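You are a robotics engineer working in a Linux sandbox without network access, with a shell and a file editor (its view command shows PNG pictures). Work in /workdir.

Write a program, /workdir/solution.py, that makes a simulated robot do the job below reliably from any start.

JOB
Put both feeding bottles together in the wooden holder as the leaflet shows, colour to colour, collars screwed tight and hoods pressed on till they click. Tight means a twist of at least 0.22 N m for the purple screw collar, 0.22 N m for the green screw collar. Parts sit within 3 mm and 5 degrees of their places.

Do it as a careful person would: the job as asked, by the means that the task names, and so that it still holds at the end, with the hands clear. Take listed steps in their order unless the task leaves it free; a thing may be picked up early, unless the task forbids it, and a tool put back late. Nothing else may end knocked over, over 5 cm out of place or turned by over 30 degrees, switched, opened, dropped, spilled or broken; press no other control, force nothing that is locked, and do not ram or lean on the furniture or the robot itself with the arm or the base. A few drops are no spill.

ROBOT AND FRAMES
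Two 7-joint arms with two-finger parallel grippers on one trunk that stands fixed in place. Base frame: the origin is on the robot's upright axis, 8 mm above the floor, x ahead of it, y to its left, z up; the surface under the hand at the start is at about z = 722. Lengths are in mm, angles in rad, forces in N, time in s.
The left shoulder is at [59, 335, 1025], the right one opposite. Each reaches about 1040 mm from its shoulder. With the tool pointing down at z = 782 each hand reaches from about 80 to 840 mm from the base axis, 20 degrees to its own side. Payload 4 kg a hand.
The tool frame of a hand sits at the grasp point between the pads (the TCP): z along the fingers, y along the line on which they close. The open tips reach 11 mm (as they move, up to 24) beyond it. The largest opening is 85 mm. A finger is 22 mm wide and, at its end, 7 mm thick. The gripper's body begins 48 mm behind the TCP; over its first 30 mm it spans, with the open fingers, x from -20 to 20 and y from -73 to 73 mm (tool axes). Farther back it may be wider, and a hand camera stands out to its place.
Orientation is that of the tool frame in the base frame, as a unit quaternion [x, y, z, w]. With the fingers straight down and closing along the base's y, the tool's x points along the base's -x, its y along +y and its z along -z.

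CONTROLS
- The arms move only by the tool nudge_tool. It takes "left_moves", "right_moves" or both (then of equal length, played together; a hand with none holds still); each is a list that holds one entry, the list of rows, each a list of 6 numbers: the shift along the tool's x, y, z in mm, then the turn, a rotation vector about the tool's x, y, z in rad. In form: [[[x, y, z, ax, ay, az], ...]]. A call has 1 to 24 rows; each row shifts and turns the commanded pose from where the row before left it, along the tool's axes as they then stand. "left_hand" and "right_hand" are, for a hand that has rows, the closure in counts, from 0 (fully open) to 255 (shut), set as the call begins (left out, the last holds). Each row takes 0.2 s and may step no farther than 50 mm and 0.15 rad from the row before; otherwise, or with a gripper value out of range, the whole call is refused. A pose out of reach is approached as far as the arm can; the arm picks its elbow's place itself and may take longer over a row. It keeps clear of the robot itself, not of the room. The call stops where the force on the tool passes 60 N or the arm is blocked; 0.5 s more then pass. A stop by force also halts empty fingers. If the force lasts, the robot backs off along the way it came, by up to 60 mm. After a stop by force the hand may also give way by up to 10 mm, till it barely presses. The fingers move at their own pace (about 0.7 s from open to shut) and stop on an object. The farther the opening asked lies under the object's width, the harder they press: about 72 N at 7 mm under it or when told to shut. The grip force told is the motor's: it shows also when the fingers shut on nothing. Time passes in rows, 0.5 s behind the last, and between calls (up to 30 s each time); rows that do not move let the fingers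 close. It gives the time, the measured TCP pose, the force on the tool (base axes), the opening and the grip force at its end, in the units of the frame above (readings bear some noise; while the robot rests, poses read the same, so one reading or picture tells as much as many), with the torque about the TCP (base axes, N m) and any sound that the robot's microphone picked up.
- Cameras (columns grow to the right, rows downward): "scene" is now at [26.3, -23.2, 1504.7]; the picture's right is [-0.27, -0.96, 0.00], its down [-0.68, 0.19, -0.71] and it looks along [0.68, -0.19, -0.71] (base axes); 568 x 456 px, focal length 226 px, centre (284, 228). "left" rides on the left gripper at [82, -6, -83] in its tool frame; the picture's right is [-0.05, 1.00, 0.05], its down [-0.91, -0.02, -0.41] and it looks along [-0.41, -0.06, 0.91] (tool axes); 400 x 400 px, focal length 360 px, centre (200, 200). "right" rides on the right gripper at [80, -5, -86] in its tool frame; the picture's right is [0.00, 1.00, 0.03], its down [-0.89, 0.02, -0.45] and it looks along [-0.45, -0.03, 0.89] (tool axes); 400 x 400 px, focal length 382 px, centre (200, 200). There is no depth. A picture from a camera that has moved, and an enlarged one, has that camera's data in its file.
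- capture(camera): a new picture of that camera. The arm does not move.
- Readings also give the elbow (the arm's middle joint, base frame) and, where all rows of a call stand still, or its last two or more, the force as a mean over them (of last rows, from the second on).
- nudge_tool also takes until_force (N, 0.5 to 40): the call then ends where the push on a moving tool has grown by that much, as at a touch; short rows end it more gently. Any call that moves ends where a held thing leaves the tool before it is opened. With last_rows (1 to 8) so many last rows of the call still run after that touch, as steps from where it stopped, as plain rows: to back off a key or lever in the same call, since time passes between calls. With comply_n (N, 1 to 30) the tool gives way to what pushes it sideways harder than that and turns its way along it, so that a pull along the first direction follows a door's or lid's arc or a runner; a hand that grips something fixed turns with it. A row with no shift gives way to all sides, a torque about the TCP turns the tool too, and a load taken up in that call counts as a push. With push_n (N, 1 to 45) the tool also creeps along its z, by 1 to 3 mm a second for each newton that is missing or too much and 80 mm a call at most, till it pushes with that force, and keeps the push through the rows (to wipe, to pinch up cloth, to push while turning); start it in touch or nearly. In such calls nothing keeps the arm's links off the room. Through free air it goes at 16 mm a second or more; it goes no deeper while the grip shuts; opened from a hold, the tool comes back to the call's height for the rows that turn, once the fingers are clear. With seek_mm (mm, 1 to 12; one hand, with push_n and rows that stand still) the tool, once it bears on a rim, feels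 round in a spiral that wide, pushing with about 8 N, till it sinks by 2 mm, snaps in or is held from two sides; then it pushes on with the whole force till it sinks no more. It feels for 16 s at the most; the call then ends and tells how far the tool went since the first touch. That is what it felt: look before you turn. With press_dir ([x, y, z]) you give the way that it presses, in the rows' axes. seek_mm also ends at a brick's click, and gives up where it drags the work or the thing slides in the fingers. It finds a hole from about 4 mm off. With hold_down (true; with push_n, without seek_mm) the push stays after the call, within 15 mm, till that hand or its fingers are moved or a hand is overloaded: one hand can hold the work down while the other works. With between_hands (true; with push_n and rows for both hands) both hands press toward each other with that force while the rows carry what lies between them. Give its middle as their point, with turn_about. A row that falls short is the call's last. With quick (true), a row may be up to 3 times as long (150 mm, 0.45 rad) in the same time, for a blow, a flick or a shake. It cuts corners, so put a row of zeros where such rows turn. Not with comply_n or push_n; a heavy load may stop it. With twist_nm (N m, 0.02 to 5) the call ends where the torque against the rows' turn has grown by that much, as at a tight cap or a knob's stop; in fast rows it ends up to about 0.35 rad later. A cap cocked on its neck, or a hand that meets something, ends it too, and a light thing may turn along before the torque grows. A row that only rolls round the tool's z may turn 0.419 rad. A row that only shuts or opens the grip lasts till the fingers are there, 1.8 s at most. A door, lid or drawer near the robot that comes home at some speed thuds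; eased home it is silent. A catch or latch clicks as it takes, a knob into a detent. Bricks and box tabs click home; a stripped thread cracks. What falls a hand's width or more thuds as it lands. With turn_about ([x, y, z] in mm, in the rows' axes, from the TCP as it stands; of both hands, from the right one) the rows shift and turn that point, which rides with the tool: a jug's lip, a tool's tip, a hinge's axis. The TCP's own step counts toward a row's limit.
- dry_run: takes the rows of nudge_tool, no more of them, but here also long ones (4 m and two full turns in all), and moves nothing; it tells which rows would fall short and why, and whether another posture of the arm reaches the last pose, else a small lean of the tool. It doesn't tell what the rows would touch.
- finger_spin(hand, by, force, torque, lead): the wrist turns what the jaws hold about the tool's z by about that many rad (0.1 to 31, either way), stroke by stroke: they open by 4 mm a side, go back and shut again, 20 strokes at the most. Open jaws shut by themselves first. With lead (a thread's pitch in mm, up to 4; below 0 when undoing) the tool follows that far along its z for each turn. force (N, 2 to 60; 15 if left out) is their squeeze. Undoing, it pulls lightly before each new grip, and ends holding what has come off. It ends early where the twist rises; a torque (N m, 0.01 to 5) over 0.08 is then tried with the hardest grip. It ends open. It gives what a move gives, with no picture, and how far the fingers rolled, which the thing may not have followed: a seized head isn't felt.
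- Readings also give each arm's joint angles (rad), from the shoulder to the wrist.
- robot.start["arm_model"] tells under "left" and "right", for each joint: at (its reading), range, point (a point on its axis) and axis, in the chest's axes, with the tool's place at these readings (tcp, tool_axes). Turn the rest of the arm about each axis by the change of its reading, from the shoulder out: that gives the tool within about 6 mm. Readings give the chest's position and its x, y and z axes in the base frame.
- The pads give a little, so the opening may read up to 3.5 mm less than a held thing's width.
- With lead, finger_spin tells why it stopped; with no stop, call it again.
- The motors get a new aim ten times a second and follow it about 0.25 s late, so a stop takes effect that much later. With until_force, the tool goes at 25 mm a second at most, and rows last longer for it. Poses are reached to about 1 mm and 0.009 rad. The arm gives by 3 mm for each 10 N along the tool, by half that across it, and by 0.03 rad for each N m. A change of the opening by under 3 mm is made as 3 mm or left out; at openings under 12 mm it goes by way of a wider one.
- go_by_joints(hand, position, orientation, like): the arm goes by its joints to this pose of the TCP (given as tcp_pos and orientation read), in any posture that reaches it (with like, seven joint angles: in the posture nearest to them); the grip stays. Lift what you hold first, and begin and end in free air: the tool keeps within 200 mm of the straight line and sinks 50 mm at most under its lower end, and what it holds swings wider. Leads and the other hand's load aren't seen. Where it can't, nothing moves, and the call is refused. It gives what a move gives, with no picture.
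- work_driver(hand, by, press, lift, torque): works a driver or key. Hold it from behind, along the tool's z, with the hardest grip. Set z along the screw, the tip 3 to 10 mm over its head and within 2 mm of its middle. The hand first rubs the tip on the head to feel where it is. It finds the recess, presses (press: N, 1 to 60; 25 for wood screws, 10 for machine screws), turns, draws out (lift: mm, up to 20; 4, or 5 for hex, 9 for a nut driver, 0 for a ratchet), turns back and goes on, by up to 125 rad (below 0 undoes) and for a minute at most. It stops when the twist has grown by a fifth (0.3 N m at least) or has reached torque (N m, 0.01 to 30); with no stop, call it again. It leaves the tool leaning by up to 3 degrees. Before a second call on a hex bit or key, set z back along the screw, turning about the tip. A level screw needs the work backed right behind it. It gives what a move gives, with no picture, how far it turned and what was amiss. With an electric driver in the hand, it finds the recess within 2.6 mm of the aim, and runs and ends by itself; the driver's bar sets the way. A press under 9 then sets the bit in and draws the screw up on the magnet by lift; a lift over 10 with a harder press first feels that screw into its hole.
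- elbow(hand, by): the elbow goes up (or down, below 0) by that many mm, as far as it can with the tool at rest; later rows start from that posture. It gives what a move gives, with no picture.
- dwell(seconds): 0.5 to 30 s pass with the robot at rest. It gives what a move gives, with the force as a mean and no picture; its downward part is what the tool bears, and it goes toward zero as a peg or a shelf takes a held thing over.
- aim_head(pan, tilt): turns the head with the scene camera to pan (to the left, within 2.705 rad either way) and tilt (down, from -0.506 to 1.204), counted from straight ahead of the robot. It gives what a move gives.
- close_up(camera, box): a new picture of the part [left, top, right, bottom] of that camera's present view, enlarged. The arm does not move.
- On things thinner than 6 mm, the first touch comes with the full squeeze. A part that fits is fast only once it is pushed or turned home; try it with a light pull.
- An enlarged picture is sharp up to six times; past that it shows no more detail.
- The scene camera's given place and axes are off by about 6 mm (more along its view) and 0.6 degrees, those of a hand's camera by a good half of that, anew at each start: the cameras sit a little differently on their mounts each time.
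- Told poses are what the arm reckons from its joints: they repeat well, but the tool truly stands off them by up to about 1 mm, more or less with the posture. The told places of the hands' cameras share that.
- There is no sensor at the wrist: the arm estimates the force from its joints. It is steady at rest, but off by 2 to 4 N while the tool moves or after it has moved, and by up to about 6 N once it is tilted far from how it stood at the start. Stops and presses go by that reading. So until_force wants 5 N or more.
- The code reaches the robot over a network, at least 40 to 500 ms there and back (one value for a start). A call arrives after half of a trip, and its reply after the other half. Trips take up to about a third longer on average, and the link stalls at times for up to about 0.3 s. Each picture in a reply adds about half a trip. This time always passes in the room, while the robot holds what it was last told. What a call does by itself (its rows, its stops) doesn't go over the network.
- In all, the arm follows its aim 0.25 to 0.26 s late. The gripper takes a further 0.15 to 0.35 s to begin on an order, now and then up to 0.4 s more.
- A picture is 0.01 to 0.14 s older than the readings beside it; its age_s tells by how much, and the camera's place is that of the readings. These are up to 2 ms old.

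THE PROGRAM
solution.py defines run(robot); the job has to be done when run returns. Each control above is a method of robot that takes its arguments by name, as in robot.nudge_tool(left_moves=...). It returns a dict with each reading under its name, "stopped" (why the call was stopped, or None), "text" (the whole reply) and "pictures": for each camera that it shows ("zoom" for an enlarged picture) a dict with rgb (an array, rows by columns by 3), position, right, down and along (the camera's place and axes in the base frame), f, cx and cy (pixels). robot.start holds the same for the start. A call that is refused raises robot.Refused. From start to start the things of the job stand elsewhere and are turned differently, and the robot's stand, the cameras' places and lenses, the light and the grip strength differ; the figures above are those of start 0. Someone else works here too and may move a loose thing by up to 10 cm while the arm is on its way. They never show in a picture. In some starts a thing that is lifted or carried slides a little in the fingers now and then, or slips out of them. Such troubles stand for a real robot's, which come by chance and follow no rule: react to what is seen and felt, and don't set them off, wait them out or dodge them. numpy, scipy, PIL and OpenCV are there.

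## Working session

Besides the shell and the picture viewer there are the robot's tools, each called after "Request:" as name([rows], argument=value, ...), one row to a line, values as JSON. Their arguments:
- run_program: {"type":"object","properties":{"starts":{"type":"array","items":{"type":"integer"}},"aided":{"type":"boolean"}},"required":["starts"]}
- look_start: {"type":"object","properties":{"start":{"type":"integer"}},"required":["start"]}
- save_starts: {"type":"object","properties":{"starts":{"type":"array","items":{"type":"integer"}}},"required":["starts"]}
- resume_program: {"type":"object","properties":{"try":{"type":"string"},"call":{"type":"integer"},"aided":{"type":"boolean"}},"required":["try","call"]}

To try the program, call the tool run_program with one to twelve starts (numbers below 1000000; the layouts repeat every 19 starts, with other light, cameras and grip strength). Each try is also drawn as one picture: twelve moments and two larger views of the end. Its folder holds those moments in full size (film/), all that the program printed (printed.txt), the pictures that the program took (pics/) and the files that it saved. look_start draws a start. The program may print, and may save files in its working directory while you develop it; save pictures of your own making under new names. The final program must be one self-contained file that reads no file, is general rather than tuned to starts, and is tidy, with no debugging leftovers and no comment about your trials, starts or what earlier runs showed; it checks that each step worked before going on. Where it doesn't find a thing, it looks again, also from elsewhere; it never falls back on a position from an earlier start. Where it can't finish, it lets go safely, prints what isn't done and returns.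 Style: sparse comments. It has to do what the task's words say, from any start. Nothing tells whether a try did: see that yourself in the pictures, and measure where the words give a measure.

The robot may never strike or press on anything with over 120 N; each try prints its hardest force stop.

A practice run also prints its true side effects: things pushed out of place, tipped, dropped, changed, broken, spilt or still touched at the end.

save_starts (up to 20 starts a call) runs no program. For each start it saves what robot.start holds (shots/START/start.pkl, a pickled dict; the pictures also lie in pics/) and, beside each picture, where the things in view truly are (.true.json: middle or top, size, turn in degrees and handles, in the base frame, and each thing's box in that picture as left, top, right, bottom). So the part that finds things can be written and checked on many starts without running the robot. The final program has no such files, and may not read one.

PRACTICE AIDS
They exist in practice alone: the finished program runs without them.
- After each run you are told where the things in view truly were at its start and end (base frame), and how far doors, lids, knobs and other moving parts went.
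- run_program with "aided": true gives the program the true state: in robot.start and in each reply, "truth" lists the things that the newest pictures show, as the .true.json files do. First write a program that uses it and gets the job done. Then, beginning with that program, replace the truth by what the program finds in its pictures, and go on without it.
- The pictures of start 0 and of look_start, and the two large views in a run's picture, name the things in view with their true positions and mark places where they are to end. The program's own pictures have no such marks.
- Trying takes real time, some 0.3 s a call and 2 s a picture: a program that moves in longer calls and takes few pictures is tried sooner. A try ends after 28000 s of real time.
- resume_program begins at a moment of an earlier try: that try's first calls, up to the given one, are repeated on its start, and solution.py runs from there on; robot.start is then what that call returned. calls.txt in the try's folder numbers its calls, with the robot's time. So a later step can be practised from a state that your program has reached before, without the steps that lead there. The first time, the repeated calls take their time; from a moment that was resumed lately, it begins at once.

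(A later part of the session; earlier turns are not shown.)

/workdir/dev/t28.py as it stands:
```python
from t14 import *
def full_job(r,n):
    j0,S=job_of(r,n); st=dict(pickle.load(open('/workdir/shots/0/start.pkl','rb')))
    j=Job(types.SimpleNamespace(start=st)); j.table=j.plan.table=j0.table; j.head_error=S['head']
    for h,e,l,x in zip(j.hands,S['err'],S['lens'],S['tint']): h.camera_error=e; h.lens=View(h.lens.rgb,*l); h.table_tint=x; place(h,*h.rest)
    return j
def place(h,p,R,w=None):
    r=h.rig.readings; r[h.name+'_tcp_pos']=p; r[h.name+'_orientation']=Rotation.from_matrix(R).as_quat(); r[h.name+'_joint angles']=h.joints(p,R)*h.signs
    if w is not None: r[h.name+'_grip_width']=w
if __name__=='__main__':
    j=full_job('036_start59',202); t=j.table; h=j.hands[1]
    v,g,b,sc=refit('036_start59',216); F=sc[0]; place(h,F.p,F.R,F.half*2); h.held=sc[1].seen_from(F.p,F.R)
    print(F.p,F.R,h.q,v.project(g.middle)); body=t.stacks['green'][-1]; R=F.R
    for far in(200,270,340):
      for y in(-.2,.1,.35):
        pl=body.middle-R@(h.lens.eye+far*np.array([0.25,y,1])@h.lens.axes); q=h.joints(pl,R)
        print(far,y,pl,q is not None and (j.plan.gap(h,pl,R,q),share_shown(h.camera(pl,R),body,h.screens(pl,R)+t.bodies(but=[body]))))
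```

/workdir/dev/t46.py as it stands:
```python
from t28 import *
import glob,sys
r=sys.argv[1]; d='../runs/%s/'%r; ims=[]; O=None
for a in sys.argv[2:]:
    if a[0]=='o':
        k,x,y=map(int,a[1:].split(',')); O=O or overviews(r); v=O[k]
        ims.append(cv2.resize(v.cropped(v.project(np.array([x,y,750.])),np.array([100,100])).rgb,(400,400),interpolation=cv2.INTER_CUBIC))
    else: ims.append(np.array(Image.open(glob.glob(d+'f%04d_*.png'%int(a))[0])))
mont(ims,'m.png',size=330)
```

```bash
cd /workdir && cat src/h_job.py
```

```text
# ---------------------------------------------------------------- the job

SURE = 0.38
TOUCH = 7
PUSH = 50
# The twist asked for, and what the torque reading may add in a slow turn.
PROOF = 0.22 + 0.14
# A grip makes these oval, so they are let go this far over their seats and then pushed home.
SOFT = {"teat": 7, "hood": 0}
FLANGE = 2.2


def name_of(kind, colour):
    return f"{colour} {kind}" if kind not in PAINTS else f"{kind} of the {colour} bottle"


def solve_cameras(marks, sights):
    """The hand cameras' errors, the marks' places, the table's height and the scale.

    Each hand saw one mark from several sides: `sights` holds its (view, fitted body) pairs.
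    """
    def unpack(x):
        rows = x[2:].reshape(-1, 8)
        return rows[:, :6], [Body(mark.kind, [*row[6:], x[0]], x[1], colour=mark.colour)
                             for mark, row in zip(marks, rows)]

    def misfit(x):
        out = []
        for error, mark, pairs in zip(*unpack(x), sights):
            out.append(error / [2.5, 2.5, 2.5, 0.005, 0.005, 0.005])
            for view, body in pairs:
                true = view.corrected(error)
                seen = view.axes @ (body.middle - view.eye) * mark.scale / body.scale
                off = true.axes @ (mark.middle - true.eye) - seen
                out.append((off - 0.7 * unit(seen) * (off @ unit(seen))) / 0.25)
        return np.concatenate(out)

    start = np.concatenate([[marks[0].p[2], marks[0].scale], *([0] * 6 + [*mark.p[:2]] for mark in marks)])
    result = least_squares(misfit, least_squares(misfit, start, x_scale="jac").x, x_scale="jac", loss="soft_l1")
    return *unpack(result.x), float(np.sqrt(np.mean(result.fun ** 2)))


class Strokes:
    """Turns a collar on, gripping it anew at `yaw` for each stroke."""

    def __init__(self, hand, collar, home, yaw, tilt, pressing):
        self.hand, self.collar, self.home, self.yaw, self.tilt, self.pressing = hand, collar, home, yaw, tilt, pressing
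        self.lead = 0.5 * collar.scale

    def regrip(self, under):
        """Goes back and shuts the fingers to `under` mm less than the collar's width; gives their force."""
        hand, now = self.hand, heading(np.cross(UP, self.hand.R[:, 1]))
        by = (self.yaw - now + 0.5) % (2 * np.pi) - 0.5
        poses = [grasp_pose(self.collar, a, self.tilt) for a in np.linspace(now, now + by, int(abs(by) / 0.14) + 2)]
        if hand.follow(poses)["stopped"]:
            raise Trouble("the hand met something beside the collar")
        if length(hand.p - poses[-1][0]) > 0.7:
            hand.move(*poses[-1])
        hand.grip(0 if self.pressing else width_of(self.collar) - under)
        if not hand.grips or abs(hand.opening - width_of(self.collar)) > 6:
            raise Trouble("the fingers missed the collar")
        return float(hand.reading("grip_force"))

    def twist(self, by, step, torque):
        """Turns and lets go; tells whether the torque was reached."""
        hand, collar = self.hand, self.collar
        back = hand.press(min(PUSH, hand.reading("grip_force") / 2))[0] if self.pressing else None
        p, R = hand.p, hand.R
        turns = [(turn(-UP * a), 2 + self.lead * a) for a in np.linspace(0, by, int(by / step) + 2)]
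        stopped = hand.follow([(collar.p + T @ (p - collar.p) - UP * down, T @ R) for T, down in turns],
                              twist_nm=torque)["stopped"]
        if not stopped:
            collar.p[2] = max(self.home, collar.p[2] - self.lead * by)
        if not stopped and self.pressing:
            hand.move(hand.p + back)
        hand.grip(width_of(collar) + SNUG)
        return "torque" in str(stopped)

    def run_down(self, stroke, again):
        """Turns the collar to its stop with a grip that can slip, then tries it slowly with the full grip."""
        def proved():
            force = self.regrip(20)
            return self.twist(min(stroke, 0.3), 0.02, PROOF if again else np.clip(0.009 * force, PROOF, 0.6))

        to_go, under = (self.collar.p[2] - self.home) / self.lead, 7
        for turned in np.arange(stroke, to_go + stroke + 8, stroke):
            under = np.clip(under * 35 / self.regrip(under), 3, 20)
            if (self.twist(stroke, 0.12, 0.5) or turned > to_go + 1) and proved() and proved():
                return True
        return False


class Job:
    def __init__(self, robot):
        self.rig = Rig(robot)
        self.hands = [Hand(self.rig, name) for name in SIDES]
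        self.table = Table()
        self.plan = Planner(self.table, self.hands)
        self.head_error = np.zeros(6)
        self.marks, self.sights, self.mark_pixels, self.poor_marks = [], [], [], []
        self.overview = None
        self.misses, self.fumbles, self.slides_left, self.lost = 0, 0, 3, {}
        self.staged = self.doubtful = self.felt_empty = None
        self.turned, self.fast, self.finished = [], [], False

    # moving about

    def travel(self, hand, p, R):
        path = self.plan.path(hand, p, R)
        if not path:
            raise Trouble(f"the {hand.name} hand has no clear way")
        up, over, down, posture = path
        for pose, far in ((up, False), (over, True), (down, False)):
            shift, spin = length(pose[0] - hand.p), length(turn_of(pose[1] @ hand.R.T))
            if far and (shift > 90 or spin > 0.2):
                hand.swing_to(*pose, posture)
            elif (shift > 3 or spin > 0.02) and hand.move(*pose)["stopped"]:
                raise Trouble(f"the {hand.name} hand was stopped on its way")

    def park(self, hand):
        if length(hand.p - hand.rest[0]) > 20:
            self.travel(hand, *hand.rest)

    def rise(self, hand):
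        """Lifts the hand straight up till it and its load are clear."""
        p, R = hand.p, hand.R
        top = p
        for up in range(0, 160, 10):
            q = hand.joints(p + UP * up, R)
            if q is not None:
                top = p + UP * up
                if self.plan.gap(hand, top, R, q) > 15:
                    break
        if top[2] > p[2] + 1:
            hand.move(top, step=12)

    def approach(self, hand, p, R, body):
        """Takes the hand near (p, R), to where it sees a body."""
        self.travel(hand, *self.plan.vantage(hand, p, R, body))

    def line_up(self, hand, p, R):
        """Brings the hand from where it looked to just at or over (p, R)."""
        if length((hand.p - p)[:2]) > 25 or hand.p[2] < p[2] - 15 or length(turn_of(R @ hand.R.T)) > 0.2:
            self.travel(hand, p, R)
        hand.settle(at_height(p, hand.p[2]), R)

    # looking

    def survey(self):
        """Maps the table from a mosaic of the head camera's close-ups."""
        for hand in self.hands:
            self.park(hand)
        whole = View.of(self.rig.call("capture", camera="scene")["pictures"]["scene"])
        self.table.rim = Sighting(whole, self.table).rim()
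        pixels = whole.project(np.array([[*p, self.table.z + up] for p in self.table.rim for up in (0, 60)]))
        zoom = 800 / whole.f
        tile = (whole.size / zoom).astype(int)
        low, high = (np.clip(v, 0, whole.size - tile) for v in (pixels.min(axis=0), pixels.max(axis=0) - tile))
        mosaic = View(cv2.resize(whole.rgb, None, fx=zoom, fy=zoom), whole.eye, whole.axes, whole.f * zoom,
                      (whole.centre + 0.5) * zoom - 0.5)
        steps = [np.linspace(a, b, int(np.ceil((b - a) / n)) + 1).astype(int) for a, b, n in zip(low, high, tile)]
        for corner in itertools.product(*steps):
            box = np.r_[corner, corner + tile].tolist()
            part = View.of(self.rig.call("close_up", camera="scene", box=box)["pictures"]["zoom"])
            k = mosaic.f / part.f
            cv2.warpAffine(part.rgb, np.c_[k * np.eye(2), mosaic.centre - k * part.centre], mosaic.size.tolist(),
                           mosaic.rgb, cv2.INTER_LINEAR, cv2.BORDER_TRANSPARENT)
        self.overview = mosaic.cropped((low + high + tile) / 2 * zoom, ((high - low + tile) / 2 + [10, 50]) * zoom)
        self.read_overview()

    def read_overview(self):
        self.table.take_in(self.overview.corrected(self.head_error), [h.held for h in self.hands if h.held])

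    def sweep(self, likely):
        """Takes a hand's camera over some likely places, then over the whole table; gives (hand, sighting)."""
        table = self.table
        grid = [np.array([x, y, table.z]) for x in (470, 660, 850) for y in range(-560, 561, 280)]
        looks = [(at_height(spot, table.z), 350, *way) for way in ((0, 0.4), (1.5, 0), (-1.5, 0)) for spot in likely]
        looks += [(spot, 420, 0, 0.4) for spot in sorted(grid, key=lambda spot: length(spot - likely[0]))]
        for spot, distance, yaw, tilt in looks:
            hand = min(self.hands, key=lambda h: length(h.shoulder - spot))
            tools = [hand.leaning_out(spot, lean, yaw, tilt) for lean in (0, 0.2, 0.4, 0.6, -0.3)]
            poses = [(spot - R @ (hand.lens.eye + distance * hand.lens.axes[2]), R) for R in tools]
            self.park(self.plan.other(hand))
            for pose in self.plan.clear_poses(hand, poses, 20)[:1]:
                self.travel(hand, *pose)
                yield hand, Sighting(hand.look(), table)

    def find_holder(self):
        table = self.table
        for _, sighting in self.sweep([np.array([*table.rim.mean(axis=0), table.z])]):
            for holder in sighting.find([("holder", None)], table.bodies()):
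                return table.move_holder(holder)
        raise Trouble("the holder is nowhere to be seen")

    def hunt(self, sort):
        """Looks from nearby for a part that the head camera does not show well."""
        for hand, sighting in self.sweep([*self.lost.get(sort, []), self.table.holder.p]):
            for guesses in sighting.hints(*sort):
                match = self.glance(hand, guesses[0], 25)
                body = wobbled(match, [match(guess, ASKEW, 8, 4) for guess in guesses])
                if body.score > SURE + 0.08 and sighting.paint_area(body) > 60:
                    return body
        raise Trouble(f"the {sort[0]} is nowhere to be seen")

    def locate(self, sort):
        table = self.table
        if self.misses >= 2:
            self.misses, table.loose = 0, [b for b in table.loose if b.sort != sort]
        elif all(b.sort != sort for b in table.loose):
            self.survey()
        if all(b.sort != sort for b in table.loose):
            table.loose.append(self.hunt(sort))
        return [b for b in table.loose if b.sort == sort]

    def screens(self, hand, body):
        return hand.screens(hand.p, hand.R) + self.table.bodies(but=[body])

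    def calibrate(self, hand):
        """Finds the error of a hand's camera by looking at one small part from several sides."""
        table = self.table

        def unfitness(body):
            room = table.clearance(dots(body.at(90)), [body])
            return (abs(length((body.p - hand.shoulder)[:2]) - 480) / 100 + (80 - room) / 25 + 5 * body.lean
                    + ("insert", "collar", "teat").index(body.kind) / 2 - 2 * body.score
                    + 3 * sum(length(body.p - p) < 20 for p in self.poor_marks))

        mark = min((b for b in table.loose if b.kind in ("insert", "collar", "teat")), key=unfitness, default=None)
        if mark is None:
            raise Trouble("no small part is to be seen")
        self.park(self.plan.other(hand))
        self.poor_marks.append(mark.p)
        guess, pairs = mark, []
        for yaw, tilt, distance in ((0, 0, 230), (-2, 0, 190), (0, 0.45, 200), (0, -0.2, 300), (2, 0, 190)):
            tools = [hand.leaning_out(mark.p, lean, yaw, tilt) for lean in np.arange(0, 1, 0.1)]
            poses = [(guess.middle - R[:, 2] * (distance + more), R) for R in tools for more in (0, 60)]
            poses = self.plan.clear_poses(hand, poses, 35)
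            if not poses:
                continue
            self.travel(hand, *poses[0])
            search = 24 if pairs else 42
            view, screens = hand.look(guess, search), self.screens(hand, mark)
            free = freedom((10, 10, 10), (0.005, 0.005, 0))
            body = clearest(fit(view, guess.posed(guess.p + k * (guess.middle - view.eye)), free, screens, search)
                            for k in np.linspace(-0.12, 0.12, 13))
            if body.score > SURE:
                pairs.append((view, body))
                middle = view.on_plane(view.project(body.middle), mark.middle[2])
                scale = body.scale * length(middle - view.eye) / length(body.middle - view.eye)
                guess = Body(mark.kind, at_height(middle, mark.p[2]), scale, colour=mark.colour)
            elif not pairs:
                break
        if len(pairs) < 4:
            raise Trouble(f"the {hand.name} camera lost sight of its mark")
        errors, marks, misfit = solve_cameras([*self.marks, guess], [*self.sights, pairs])
        if misfit > 1.5:
            raise Trouble(f"the {hand.name} camera's views disagree")
        self.marks, self.poor_marks = marks, []
        self.sights.append(pairs)
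        self.mark_pixels.append(self.overview.corrected(self.head_error).project(mark.middle))
        hand.table_tint = np.median(np.vstack([tints(view.rgb).reshape(-1, 3) for view, _ in pairs]), axis=0)
        for each, error in zip(self.hands, errors):
            each.camera_error = error
        table.z, table.scale, table.loose = marks[0].p[2], marks[0].scale, []
        self.align_head()

    def align_head(self):
        """Corrects the head camera so that it sees the marks where the hands measured them."""
        spread = np.array([5, 5, 8, 0.008, 0.008, 0.008])
        places = np.array([mark.middle for mark in self.marks])

        def misfit(x):
            return np.r_[x, (self.overview.corrected(x * spread).project(places) - self.mark_pixels).ravel()]

        self.head_error = least_squares(misfit, np.zeros(6)).x * spread
        self.read_overview()

    def glance(self, hand, body, margin):
        """Takes a close-up of a body. Gives a function that fits a guess to it, by outline and by colour."""
        view, screens = hand.look(body, margin), self.screens(hand, body)
        painted = paints(tints(view.rgb) - hand.table_tint, self.table.tint, hue_only=True)

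        def match(guess, free, search, reach=2.0, tries=1):
            seen = clearest(fit(view, guess, free, screens, search, reach, rank=rank) for rank in range(tries))
            if seen.bottom < self.table.z or (guess.bottom < self.table.z + 2 and abs(free[2]).max() < 1):
                seen.p = seen.p + along_sight(view, seen, self.table.z)
            seen.score *= min(1, 2 * paint_share(view, painted, seen, screens), 3 * share_shown(view, seen, screens))
            # A bare bottle neck looks much like an insert.
            seen.score *= 0.8 if seen.kind == "insert" else 1
            return seen

        return match

    def examine(self, hand, body, search):
        """Measures a loose part anew and enters it in the map."""
< truncated lines 299-474 >
...< 10 and kind not in SOFT and hand.grips:
                back, _ = hand.press(PUSH / 2)
                short = hand.p[2] - goal[2]
                hand.move(hand.p + back)
            if short < 6 or not hand.grips:
                break
            hand.move(p + UP * (rim + 22 - seat[2]), step=10)
        else:
            raise Trouble(f"the {kind} does not go into its seat")
        felt_home, self.felt_empty = hand.grips and short < 2.7, None
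        stack.append(self.release(hand).posed(seat, np.eye(3)))
        if not self.seated(hand, colour):
            raise Trouble(f"the {kind} is not in its seat")
        if felt_home and kind in ("insert", "tube") and stack[-1].p[2] < seat[2] + 2.5:
            self.fast.append(stack[-1])
        self.doubtful, self.plan.tried = None, []

    def seated(self, hand, colour):
        """Looks whether the newest part of a bottle sits upright on it; if not, it counts as loose again."""
        table, stack = self.table, self.table.stacks[colour]
        part = stack[-1]
        self.approach(hand, hand.p, hand.R, part)
        table.loose = [b for b in table.loose if b.sort != part.sort or not table.perched(b)]
        match, free = self.glance(hand, part, 14), freedom((2, 2, 2), (0.04, 0.04, 0))
        home, put_on = (table.seat(part.kind, colour, heights) for heights in (HOME, PUT_ON))
        seen = clearest(match(part.posed(at_height(home, z)), free, search)
                        for z in np.arange(home[2], put_on[2] + 6, 3.5) for search in (0, 12))
        for lift, lean, a in itertools.product((7, 18), (0.1, 0.4, 0.7), HEADINGS[::4]):
            if seen.score < 0.45 and part not in self.turned + self.fast:
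                askew = part.posed(put_on + UP * lift)
                askew = match(askew.turned(turn(level(a) * lean), askew.middle), 2.5 * free, 16, 3)
                seen = askew if askew.score > max(seen.score, SURE) + 0.08 else seen
        if seen.score > 0.85 * SURE and seen.lean < 0.2 and seen.p[2] < put_on[2] + 10:
            table.move_stack(colour, seen.p)
            part.p[2] = max(seen.p[2], home[2]) if part.kind != "bottle" and part not in self.fast else home[2]
            return True
        if part in self.turned:
            raise Trouble("the collar is not where it was")
        stack.pop()
        table.loose += [seen] if seen.score > SURE else []
        return False

    def review(self, colour):
        """Finds out how far a bottle has really got; its next part may be on it if that is not on the table."""
        table, stack = self.table, self.table.stacks[colour]
        missing = table.missing(table.stacked() + [b for b in table.loose if not table.perched(b)])
        for sort in [sort_of(kind, colour) for kind in ORDER[len(stack):][:1]]:
            if sort in missing and set(stack[1:]) <= set(self.fast) and colour != self.felt_empty:
                stack.append(Body(sort[0], table.seat(sort[0], colour), table.scale, colour=sort[1]))
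        before = list(table.loose)
        while stack and set(table.loose) <= set(before):
            hand, R = self.plan.reach_for(stack[-1], stack + [b for b in table.loose if table.perched(b)])
            self.park(self.plan.other(hand))
            self.approach(hand, stack[-1].top + UP * 60, R, stack[-1])
            if self.seated(hand, colour):
                break
        self.doubtful = None
        self.read_overview()

    def add(self, kind, colour):
        """Fetches a part and puts it on its bottle, with stops on the table where it has to be gripped anew."""
        table = self.table
        for hand in self.hands:
            if hand.held:
                return self.put_on(hand, colour)
        for _ in range(8):
            self.doubtful = colour
            bodies = self.locate(sort_of(kind, colour))
            seat, stack = table.seat(kind, colour), table.stacks[colour]
            side = np.sign(seat[1] - table.holder.p[1])
            body = max(bodies, key=lambda b: side * b.p[1] + 2000 * (b is self.staged or table.perched(b)))
            self.doubtful = colour if table.perched(body) else None
            errand = body, body.posed(seat, np.eye(3)), stack, table.rim_of(colour) + 45 - seat[2]
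            (cost, hand, tilt, yaw, _), apart = self.plan.carry(*errand)
            goal = None
            if cost >= (12 if kind == "tube" or body is self.staged else apart + 0.6):
                detour = self.plan.stopover(*errand)
                if detour[0] < cost + 2 and (cost == np.inf or body is not self.staged):
                    cost, hand, tilt, yaw, goal_yaw, goal = detour
            if cost == np.inf or (self.fumbles >= 3 and body.lean > 0.3):
                self.drag(body)
                continue
            self.plan.tried.append((hand, tilt))
            if self.pick(hand, body, yaw, tilt):
                if not goal:
                    return self.put_on(hand, colour)
                self.set_down(hand, goal, goal.R @ tool_axes(goal_yaw, tilt))
                self.staged = table.loose[-1]
            self.plan.tried.pop()
        raise Trouble(f"the {kind} cannot be gripped well")

    def enclose(self, hand, colour, k, yaw, tilt, rise, low=None):
        """Brings the open fingers down round the holder (k = 0) or the k-th part of a bottle."""
        def part():
            return [self.table.holder, *self.table.stacks[colour]][k]

        hand.grip(width_of(part()) + SNUG)
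        p, R = grasp_pose(part(), yaw, tilt, low)
        self.approach(hand, p + UP * rise, R, self.base_of(colour))
        self.examine_fixed(hand, colour)
        p, R = grasp_pose(part(), yaw, tilt, low)
        self.line_up(hand, p + UP * rise, R)
        if self.lower(hand, p, R, 5) > 3:
            raise Trouble(f"the fingers met something beside the {part().kind}")
        hand.settle(p, R)

    def clamp(self, hand, body):
        hand.grip(width_of(body) - 14)
        if not hand.grips:
            raise Trouble(f"the fingers missed the {body.kind}")

    def slide_holder(self):
        """Slides the empty holder a little, by the wood between its holes, if both hands need that to get at it."""
        table, self.slides_left = self.table, self.slides_left - 1
        place, grip = self.plan.holder_place()
        if grip:
            hand, yaw, tilt = grip
            self.park(self.plan.other(hand))
            self.enclose(hand, COLOURS[0], 0, yaw, tilt, 60)
            self.clamp(hand, place)
            p, R = grasp_pose(place, yaw, tilt)
            hand.move(p + UP, R, step=4, until_force=2 * TOUCH)
            hand.grip(width_of(place) + SNUG)
            hand.move(hand.p + UP * 60, step=15)
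            table.move_holder(place)
            self.approach(hand, hand.p, hand.R, table.holder)
            self.examine_fixed(hand, COLOURS[0])
            self.survey()
        self.slides_left = 0

    def screw(self, colour):
        """Screws a collar tight. The other hand holds the bottle; where it cannot, the bottle is pressed down."""
        table, stack = self.table, self.table.stacks[colour]
        bottle, collar = stack[0], stack[-1]
        home, again = table.seat("collar", colour, HOME)[2], collar in self.turned
        _, turning, hold = self.plan.screwing(stack)
        if not turning:
            raise Trouble("the collar is out of reach")
        hand, yaw, tilt, stroke = turning
        helper, self.doubtful = self.plan.other(hand), colour
        self.park(hand if hold else helper)
        if hold:
            self.enclose(helper, colour, 1, *hold, 130 * table.scale, STEADY_AT)
            self.clamp(helper, bottle)
        self.enclose(hand, colour, len(stack), yaw - stroke / 2, tilt, 65)
        self.turned.append(collar)
        tight = Strokes(hand, collar, home, yaw, tilt, pressing=not hold).run_down(stroke, again)
        hand.move(hand.p + UP * 65, step=15)
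        self.seated(hand, colour)
        if hold:
            self.park(hand)
            helper.grip(width_of(bottle) + SNUG)
            helper.move(helper.p + UP * 130 * table.scale, step=15)
        if not tight or collar.p[2] > home + (3 if again else 1.2):
            raise Trouble("the collar has not come tight yet")
        self.mark_fast(colour)

    def mark_fast(self, colour):
        part = self.table.stacks[colour][-1]
        part.p = self.table.seat(part.kind, colour, HOME)
        self.fast.append(part)
        self.doubtful = None

    def push_home(self, colour):
        """Presses a bottle's newest part home with the finger tips, a teat by its flange, and feels how it stands."""
        table, stack = self.table, self.table.stacks[colour]
        part, self.doubtful = stack[-1], colour
        hand, R = self.plan.reach_for(part, stack)
        opening, ledge = (width_of(part) + 2.7, FLANGE) if part.kind == "teat" else (0, part.shape.height)
        tip = lowest_tip(R, opening)
        self.park(self.plan.other(hand))
        self.approach(hand, part.top - tip + UP * 30, R, self.base_of(colour))
        self.examine_fixed(hand, colour)
        self.travel(hand, part.top - tip + UP * 30, R)
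        hand.grip(opening)
        hand.settle(part.top - tip + UP * (12 - opening), R)
        home = part.posed(table.seat(part.kind, colour, HOME))
        short = self.lower(hand, home.at(ledge) - tip, R)
        back, snapped = hand.press(18 if part.kind == "tube" or (part.kind == "teat" and short < 1.5) else PUSH)
        proud = (hand.p + tip - home.at(ledge))[2]
        hand.move(hand.p + back + UP * (30 + opening), step=15)
        hand.grip(width_of(part) + SPARE)
        if proud < -5.5 and part.kind == "insert":
            self.felt_empty = colour
            stack.pop()
        if part not in stack or not self.seated(hand, colour) or (proud < -5.5 and not snapped):
            raise Trouble(f"the {part.kind} has left its seat")
        if proud > 5.5 and part.p[2] > home.p[2] + 3 and not snapped:
            table.loose.append(stack.pop())
            self.doubtful = None
        if proud > (4.5 if snapped else 2):
            raise Trouble(f"the {part.kind} does not go home")
        self.mark_fast(colour)

    def look_over(self):
        """Makes sure that the finished bottles still stand upright in their holes."""
        self.survey()
        table, view = self.table, self.overview.corrected(self.head_error)
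        table.move_holder(Sighting(view, table).follow_holder())
        for *_, collar, _ in table.stacks.values():
            seen = fit(view, collar, sliding(collar, 6, 0.7), table.bodies(but=[collar]), search=10, reach=3)
            if seen.score < SURE or length(seen.p - collar.p) > 9:
                raise Trouble(f"the {collar.colour} bottle does not stand as it should")
        self.finished = True

    # keeping on

    def withdraw(self, keep):
        """Frees and parks the hands. They put down what they hold, but may `keep` a tube, which cannot stand."""
        for hand in sorted(self.hands, key=lambda h: h.R[2, 2]):
            if hand.held and not hand.grips:
                self.lost[hand.held.sort], hand.held = [hand.p], None
            if hand.reading("contact_force")[2] > 12:
                hand.move(hand.p + UP * 0.7 * hand.reading("contact_force")[2])
            if not hand.held:
                hand.grip(hand.opening + 15)
            self.rise(hand)
            if hand.held and not (keep and hand.held.kind == "tube"):
                self.put_aside(hand)
            self.park(hand)

    def put_aside(self, hand):
        """Lowers the load onto a bare place and lets go; upright if the arm can, but a tube aslant."""
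        leans = (1.5, -1.5, 1, -1, 0.5, -0.5) if hand.held.kind == "tube" else (0, None)
        for lean, spot, a in itertools.product(leans, self.table.free_spots()[:10], (0, 0.8, -0.8)):
            R = turn(UP * (heading(spot - hand.shoulder) + a - heading(np.cross(UP, hand.R[:, 1])))) @ hand.R
            R = R if lean is None else self.upright_pose(hand, R, spot, turn(R[:, 1] * lean) @ UP)[1]
            load = hand.held.carried(spot - R @ hand.held.middle, R).resting(spot[2])
            p = load.p - R @ hand.held.p
            over = p + UP * 40, R
            clear = hand.joints(p, R) is not None and self.plan.clear_poses(hand, [over], 25)
            if clear and self.plan.path(hand, *over):
                self.travel(hand, *over)
                break
        self.lower(hand, hand.p - UP * (hand.load.bottom - self.table.z + 1), hand.R)
        self.release(hand)

    def recover(self, keep):
        self.withdraw(keep)
        self.survey()
        if self.doubtful and not any(hand.held for hand in self.hands):
            self.review(self.doubtful)

    def begin(self):
        self.rig.call("aim_head", pan=0.0, tilt=0.9)
        for hand in self.hands:
            hand.swing_to(*hand.rest, hand.joints(*hand.rest))
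        self.survey()

    def steps_left(self):
        """What is still to do, in the leaflet's order, as (name, method, arguments)."""
        table = self.table
        if table.clutter is None:
            yield "looking over the table", self.begin, []
        for hand in self.hands[len(self.marks):]:
            yield f"checking the {hand.name} camera", self.calibrate, [hand]
        if not table.holder:
            yield "finding the holder", self.find_holder, []
        if self.slides_left:
            yield "bringing the holder within reach", self.slide_holder, []
        far_first = sorted(COLOURS, key=lambda colour: -table.seat("bottle", colour)[0]) if table.holder else COLOURS
        for (k, kind), colour in itertools.product(enumerate(ORDER), far_first):
            stack = table.stacks[colour]
            if len(stack) <= k:
                yield f"placing the {name_of(kind, colour)}", self.add, [kind, colour]
            if k and not (len(stack) > k and stack[k] in self.fast):
                fasten = self.screw if kind == "collar" else self.push_home
                yield f"fastening the {name_of(kind, colour)}", fasten, [colour]
        if not self.finished:
            yield "checking the finished bottles", self.look_over, []

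    def run(self):
        failures, upset = Counter(), False
        while (step := next(self.steps_left(), None)) and failures[step[0]] < 10:
            name, method, arguments = step
            if upset and self.table.clutter is not None:
                method, arguments = self.recover, [failures[name] == 1]
            upset = not attempt(name, method, *arguments)
            failures[name] += upset
        any(attempt("drawing back", self.withdraw, False) for _ in range(3))
        left = [name for name, _, _ in self.steps_left()]
        print("Not done: " + ", ".join(left) if left else "Both bottles are put together.")


def attempt(name, method, *arguments):
    try:
        method(*arguments)
    except Exception as trouble:
        print(f"While {name}: {trouble}")
        return False
    return True


def run(robot):
    Job(robot).run()
```

```bash
cd /workdir && sed -n 296,480p src/h_job.py
```

```text
    def examine(self, hand, body, search):
        """Measures a loose part anew and enters it in the map."""
        table, match = self.table, self.glance(hand, body, search + 4)
        seen = match(body, ASKEW if table.perched(body) else sliding(body, 4, 0.7), search, tries=4)
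        if search > 10:
            plain = body.lean < 0.1 and seen.score > 0.55
            guesses = [pose.posed(pose.p + at_height(body.middle - pose.middle, 0))
                       for pose in table.poses(*body.sort, fallen=True) if abs(pose.axis[2]) > 0.99 or not plain]
            rivals = [seen, clearest(match(guess, sliding(guess, 4, 0.7), search, 3) for guess in guesses)]
            rivals += [] if plain else [wobbled(match, rivals)]
            doubts = 0.08 * table.perched(body), 0.02, 0.1
            seen = rivals[np.argmax([b.score - d - 0.2 * table.afloat(b, [body]) for b, d in zip(rivals, doubts)])]
        table.loose.remove(body)
        if seen.score < SURE:
            self.misses, self.lost[body.sort] = self.misses + 1, [body.middle]
            raise Trouble(f"the {body.kind} is not where it was seen")
        table.loose.append(seen)
        self.staged = seen if body is self.staged else None
        return seen

    def examine_held(self, hand):
        """Measures how the load sits in the fingers."""
        if not hand.grips:
            raise Trouble(f"the {hand.held.kind} has slipped out of the fingers")
        seen = fit_held(hand.look(hand.load, 10), hand.load, Fingers(hand.p, hand.R, hand.opening))
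        if seen.score < 0.8 * SURE:
            raise Trouble(f"the {seen.kind} does not sit in the fingers as it should")
        hand.held = seen.seen_from(hand.p, hand.R)

    def base_of(self, colour):
        """The thing by which the next part's seat is measured."""
        return ([self.table.holder] + [b for b in self.table.stacks[colour] if b.kind != "tube"])[-1]

    def examine_fixed(self, hand, colour):
        """Measures anew where a bottle, or its empty hole, is."""
        table, body = self.table, self.base_of(colour)
        seen = self.glance(hand, body, 16)(body, sliding(body, 3, 0.7), 14, tries=4)
        if seen.score < 0.85 * SURE:
            raise Trouble(f"the {body.kind} is not where it was")
        if body is table.holder:
            table.move_holder(seen)
        else:
            table.move_stack(colour, seen.p)

    # handling

    def lower(self, hand, p, R, step=2.5):
        """Moves down to p, feeling for a touch; tells how far short it ended."""
        touches = 0
        for _ in range(12):
            before = hand.p[2]
            goal = p if before - p[2] < 16 * step else at_height(p, before - 12 * step)
            touched = bool(hand.move(goal, R, step, until_force=TOUCH)["stopped"])
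            touches += touched
            if hand.p[2] < p[2] + 2.7 or hand.p[2] > before - 0.7 or touches == 3 or (goal is p and not touched):
                break
        return hand.p[2] - p[2]

    def pick(self, hand, body, yaw, tilt):
        """Lifts a part, unless it turns out to lie in a way that needs another grip; tells whether it did."""
        table, width, planned = self.table, width_of(body, tilt), body
        self.park(self.plan.other(hand))
        hand.grip(width + SPARE)
        p, R = grasp_pose(body, yaw, tilt)
        rise = UP * max(55, body.surface[:, 2].max() + 40 - p[2])
        self.approach(hand, p + rise, R, body)
        for search in (22, 8, 8, 8):
            if search > 10 or share_shown(hand.camera(hand.p, hand.R), body, self.screens(hand, body)) > 0.3:
                body = self.examine(hand, body, search)
            if angle(planned.axis, body.axis) > 0.3 or abs(planned.middle[2] - body.middle[2]) > 15:
                return False
            self.fumbles += search > 10
            body.R = swing(planned.axis, body.axis) @ planned.R
            p, R = grasp_pose(body, yaw, tilt)
            slack = 7 if table.perched(body) else 3
            if length(hand.p - p) < slack:
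                break
            if search > 10:
                self.line_up(hand, p + rise, R)
            else:
                hand.settle(at_height(p, hand.p[2]), R)
            if self.lower(hand, p, R, 5) > slack:
                raise Trouble(f"the fingers met something beside the {body.kind}")
        hand.settle(p, R)
        closed = width - {"teat": 9.5, "hood": 4.5}.get(body.kind, 7)
        hand.grip(closed)
        least, more = (4, 3.3) if body.kind in SOFT else (40, 7)
        if hand.reading("grip_force") < least:
            hand.grip(closed - more)
        table.loose.remove(body)
        if not hand.grips or hand.opening > width + 4:
            hand.grip(width + SPARE)
            raise Trouble(f"the fingers missed the {body.kind}")
        squash = min(1, hand.opening / width) if body.kind in SOFT else 1
        held = Body(body.kind, body.p, body.scale, body.R @ turn(UP * yaw), body.colour, squash)
        hand.held = held.seen_from(hand.p, hand.R)
        hand.held.p[1] -= hand.held.at(GRIPS[body.kind][1])[1]
        if hand.move(hand.p + rise, step=12)["stopped"] or not hand.grips:
            raise Trouble(f"the {body.kind} did not come up with the hand")
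        self.misses = self.fumbles = 0
        return True

    def upright_pose(self, hand, R, foot, axis=UP):
        """The tool's pose, near R, in which its load stands at `foot`."""
        R = swing(R @ hand.held.axis, axis) @ R
        return foot - R @ hand.held.p, R

    def release(self, hand):
        """Lets go and lifts the hand clear; gives the body as it was left."""
        load = hand.load
        hand.grip(width_of(load, hand.load_tilt) + SPARE)
        hand.held = None
        hand.move(hand.p + UP * max(40, load.surface[:, 2].max() + 38 - hand.p[2]), step=15)
        return Body(load.kind, load.p, load.scale, load.R, load.colour)

    def set_down(self, hand, goal, R):
        """Puts the load on a bare place of the table."""
        self.travel(hand, *self.upright_pose(hand, R, goal.p + UP * 40, goal.axis))
        self.examine_held(hand)
        p, R = self.upright_pose(hand, hand.R, goal.p, goal.axis)
        hand.settle(p + UP * 12, R)
        self.lower(hand, p - UP, R)
        self.table.loose.append(goal.posed(at_height(self.release(hand).p, goal.p[2])))

    def drag(self, body):
        """Draws a part that the fingers cannot get round to a freer place."""
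        self.misses += 1
        hand, p, R, _ = self.plan.dragging(body)
        self.park(self.plan.other(hand))
        self.approach(hand, p + UP * 60, R, body)
        body = self.examine(hand, body, 22)
        hand, p, R, shift = self.plan.dragging(body)
        self.park(self.plan.other(hand))
        self.travel(hand, p + UP * 60, R)
        hand.grip(0)
        self.table.loose.remove(body)
        self.misses, self.fumbles, self.lost[body.sort] = 0, 0, [body.middle + shift]
        on_it = hand.move(p, step=2.5, until_force=5)["stopped"]
        hand.move(hand.p + shift - UP * 3 * bool(on_it), step=4, until_force=2 * TOUCH)
        hand.move(hand.p + UP * 50, step=15)
        hand.grip(40)

    def bring_near(self, hand, R, seat):
        """Carries the load low over the table, as far toward its seat as there is room."""
        for _ in range(2):
            ends = [at_height(p, self.table.z + 60) for p in (seat, hand.load.p)]
            feet = np.linspace(*ends, int(length(ends[1] - ends[0]) / 30) + 1)[:-2]
            for pose in self.plan.clear_poses(hand, [self.upright_pose(hand, R, foot) for foot in feet], 25):
                path = self.plan.path(hand, *pose)
                if path and path[1][0][2] < pose[0][2] + 65:
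                    self.travel(hand, *pose)
                    break

    def put_on(self, hand, colour):
        """Sets the load into its seat on one of the bottles."""
        table, kind, self.doubtful = self.table, hand.held.kind, colour
        stack, seat, rim = table.stacks[colour], table.seat(kind, colour), table.rim_of(colour)
        placed = hand.held.posed(seat, np.eye(3))
        cost, yaw = self.plan.best_yaw(hand, placed, hand.load_tilt, stack, rim + 45 - seat[2])
        if not np.isfinite(cost):
            raise Trouble("its seat is out of reach with this grip")
        R = tool_axes(yaw, hand.load_tilt)
        self.bring_near(hand, R, seat)
        for _ in range(4):
            p, R = self.upright_pose(hand, R, at_height(seat, rim + 22))
            self.approach(hand, p, R, self.base_of(colour))
            self.examine_fixed(hand, colour)
            self.examine_held(hand)
            seat = table.seat(kind, colour)
            p, R = self.upright_pose(hand, hand.R, seat)
            self.travel(hand, p + UP * (rim + 20 - seat[2]), R)
            hand.settle(p + UP * (rim + 5 - seat[2]), R)
            goal = p + UP * SOFT.get(kind, -1)
            short = self.lower(hand, goal, R)
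            if short > 6 and kind not in SOFT and hand.grips:
                hand.nudge([np.zeros(6)] * 5, push_n=10, seek_mm=4, press_dir=(-UP @ hand.R).tolist())
                short = self.lower(hand, at_height(hand.p, goal[2]), R)
            if 2.7 < short < 10 and kind not in SOFT and hand.grips:
                back, _ = hand.press(PUSH / 2)
                short = hand.p[2] - goal[2]
                hand.move(hand.p + back)
            if short < 6 or not hand.grips:
                break
            hand.move(p + UP * (rim + 22 - seat[2]), step=10)
```

```bash
cd /workdir/dev && python3 t46.py 051_start305 269 281 287 364; ./l2 051_start305 255 292
```

```text
257 grip -> right asked 16.6 got 18.5 F 14
258 put_on right green
261 fit insert 0.71 p [661 -269 841] lean 0.000 E[-0.24, 0.15, -0.49]), 0)
262 fit teat 0.76 p [662 -271 923] lean 0.019 E[-1.03, 0.35, -1.13]), 1)
266 lower -> short 1.6 off [0.09 0.07] F [-0.3 -2.3 1.7]
269 fit teat 0.42 p [645 -253 881] lean 0.784 E[-2.73, -1.44, -35.13]), 4)
269 seated -> False
269 TROUBLE in put_on the teat is not in its seat
279 ov -> teat/[499 282 724]^0.00:0.68 hood/purple[657 1. 724]^0.00:0.67 collar/purple[476 74.5 724]^0.00:0.73 hood/green[606 348 
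281 fit teat 0.09 p [661 -270 846] lean 0.612 E[8.93, -11.71, -84.14]), 5)
281 seated -> False
283 fit tube 0.88 p [660 -270 773] lean 0.013 E[-1.55, -0.1 , -2.16]), 0)
283 ov -> teat/[499 282 724]^0.00:0.68 hood/purple[657 1. 724]^0.00:0.67 collar/purple[476 74.5 724]^0.00:0.73 hood/green[606 348 
283 pick right teat/[499 282 724]^0.00 1.05 0.30
287 fit teat 0.48 p [498 281 723] lean 0.030 E[0.63, 0.51, -0.66]), 0)
290 > right touch 7 [494, 276, 789] [0.5, 1.1, -2.5]
291 > right touch 6 [495, 276, 774] [-0.9, -1.7, -1.6]
292 > right touch 4 [495, 277, 771] [-2.4, -1.9, 0.9]
292 lower -> short 15.6 off [-0.18 1.23] F [-2.4 -1.9 0.9]
292 TROUBLE in pick the fingers met something beside the teat
```

View /workdir/dev/m.png

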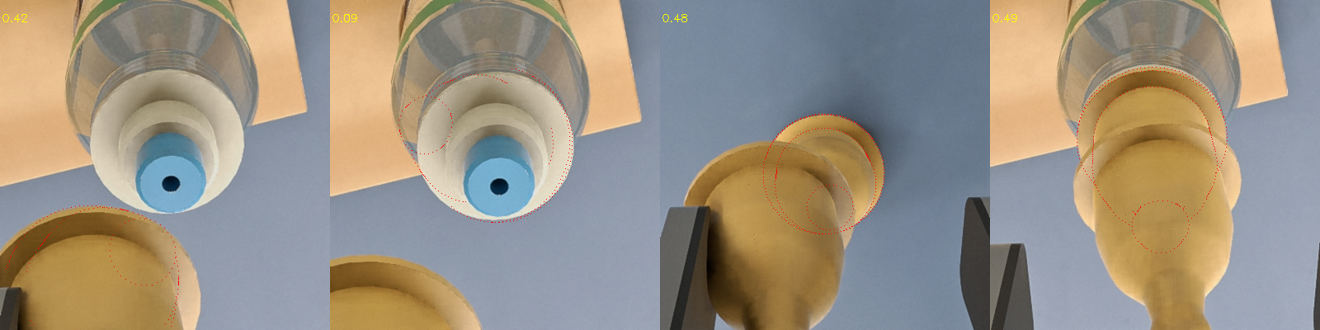

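```bash
cd /workdir && sed -n 255,275p runs/051_start305/calls.txt | cut -c1-260; cat dev/t46.py; diff -r src src_051 && echo same
```

```text
255 448.4 s nudge_tool
256 449.2 s nudge_tool
257 451.7 s nudge_tool
258 453.4 s nudge_tool
259 456.4 s nudge_tool
260 464.0 s go_by_joints
261 464.1 s close_up
262 464.6 s close_up
263 465.9 s nudge_tool
264 466.7 s nudge_tool
265 467.5 s nudge_tool
266 469.6 s nudge_tool
267 471.4 s nudge_tool
268 472.8 s nudge_tool
269 472.9 s close_up
270 477.0 s nudge_tool
271 478.6 s nudge_tool
272 481.5 s go_by_joints
273 481.6 s capture
274 481.8 s close_up
275 482.0 s close_up
from t28 import *
import glob,sys
r=sys.argv[1]; d='../runs/%s/'%r; ims=[]; O=None
for a in sys.argv[2:]:
    if a[0]=='o':
        k,x,y=map(int,a[1:].split(',')); O=O or overviews(r); v=O[k]
        ims.append(cv2.resize(v.cropped(v.project(np.array([x,y,750.])),np.array([100,100])).rgb,(400,400),interpolation=cv2.INTER_CUBIC))
    else: ims.append(np.array(Image.open(glob.glob(d+'f%04d_*.png'%int(a))[0])))
mont(ims,'m.png',size=330)
same
```

```bash
cd /workdir && cat src/g_plan.py | sed -n 1,90p; grep -n "teat" src/b_shapes.py src/e_table.py src/c_fit.py src/f_arm.py
```

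```text
# ---------------------------------------------------------------- planning

# The width at which a part is gripped, and the height on it down to which the fingers reach.
GRIPS = {"bottle": (52, 66), "insert": (22.4, 11.2), "tube": (15, 91), "teat": (27.6, 6),
         "collar": (46.5, 3), "hood": (48, 14), "holder": (52, 23)}
# A grip that comes from a part's foot end takes it by its middle, where these have another width.
GIRTHS = {"insert": 35.6, "tube": 8.4}
STEADY_AT = 58
TILTS = (0, 0.15, 0.3, 0.45, 0.6, 0.75, 0.9, 1.05, 1.2, 1.4, 1.9, 2.1, 2.4, 2.75, np.pi,
         -0.2, -0.45, -0.7, -0.9, -1.1, -1.4, -1.9, -2.1, -2.4, -2.75)
# How much wider than a part the fingers are opened.
SPARE, SNUG = 20, 11
# The lean from which a flat part that is let go drops onto its foot.
RIGHTING = 0.95
# The holder has to stay within 50 mm and 30 degrees of its place.
MOST_SHIFT, MOST_TURN = 43, 0.45


def width_of(body, tilt=0.0):
    return (abs(tilt) > 1.7 and GIRTHS.get(body.kind) or GRIPS[body.kind][0]) * body.scale


def grasp_pose(body, yaw, tilt, low=None):
    """The tool's pose for a grip across the body's axis; yaw and tilt count in the body's frame."""
    R = body.R @ tool_axes(yaw, tilt)
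    corner = np.sign(tilt) * PAD * (R[:, 0] - np.cos(2 * tilt) * body.R @ level(yaw))
    tip = body.at(low or GRIPS[body.kind][1]) + corner if abs(tilt) < 1.7 else body.middle + 6 * R[:, 2]
    lift = max(0, body.bottom + 2 + PAD * abs(R[2, 0]) - tip[2])
    tip = tip + lift * (UP - 0.45 * body.axis * (body.kind == "tube" and abs(tilt) < 1.3))
    return tip - R[:, 2] * tip_reach(width_of(body, tilt)), R


def lowest_tip(R, opening=0.0):
    """From the TCP to between the points where the finger tips touch something level."""
    return R[:, 2] * tip_reach(opening) - PAD * R[:, 0] * (R[2, 0] > 0.05)


def overturned(body):
    """Whether a flat part lies so that it can only be gripped from its foot end."""
    return body.kind in ("insert", "collar") and body.lean > 2.05


def cheapest(options):
    return min(options, key=lambda option: option[0])


def ball_gap(a, b):
    return float((cdist(a[:, :3], b[:, :3]) - a[:, 3:] - b[:, 3]).min())


class Planner:
    """Chooses hands, grips, viewpoints and paths that are in reach and clear of things."""

    def __init__(self, table, hands):
        self.table, self.hands = table, hands
        self.tried = []

    def other(self, hand):
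        return self.hands[hand is self.hands[0]]

    def gap(self, hand, p, R, q, but=()):
        """How far the hand and its load keep off the table, its things and the other arm."""
        balls = hand.balls(p, R, q, hand.opening)
        if hand.held:
            balls = np.vstack([balls, dots(hand.held.carried(p, R).surface[::9])])
        return min(self.table.clearance(balls, but), (balls[:, 2] - balls[:, 3]).min() - self.table.z,
                   ball_gap(balls, self.other(hand).present_balls()))

    def clear_poses(self, hand, poses, gap):
        return [(p, R) for p, R in poses if (q := hand.joints(p, R)) is not None and self.gap(hand, p, R, q) > gap]

    def effort(self, hand, body, yaw, tilt, but, rise=70.0, low=None, spare=SPARE):
        """How awkward it is to come down on a body with this grip."""
        p, R = grasp_pose(body, yaw, tilt, low)
        if R[2, 2] > 0.05:
            return np.inf
        q, raised = hand.joints(p, R), hand.joints(p + UP * rise, R)
        if q is None or raised is None:
            return np.inf
        balls = hand.balls(p, R, q, width_of(body, tilt) + spare)
        heights = balls[:, 2] - balls[:, 3]
        gap = min(self.table.clearance(balls, but), heights[PAD_BALLS:].min() - self.table.z)
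        if gap < -6 or heights.min() < min(body.bottom, self.table.z):
            return np.inf
        strain = sum(max(0, 0.7 - j[3], 10 * (j[3] - 2.35)) + 3 * max(0, 0.45 - abs(j[5])) for j in (q, raised))
        return strain + 0.12 * abs(q[6]) + 0.2 * abs(q[4]) + max(0, 18 - gap) ** 2 / 80 + 2 * max(0, 2 - gap)

    def best_yaw(self, hand, body, tilt, but, rise=70.0):
src/b_shapes.py:132:    "teat": Lathe([(12, 0), (17.8, 0), (17.8, 2.2), (13.9, 2.2), (13.8, 16), (11.3, 24), (5.5, 31), (4.3, 37),
src/e_table.py:5:ORDER = ("bottle", "insert", "tube", "teat", "collar", "hood")
src/e_table.py:7:PUT_ON = {"bottle": 0, "insert": 114, "tube": 44, "teat": 124, "collar": 118, "hood": 129.3}
```

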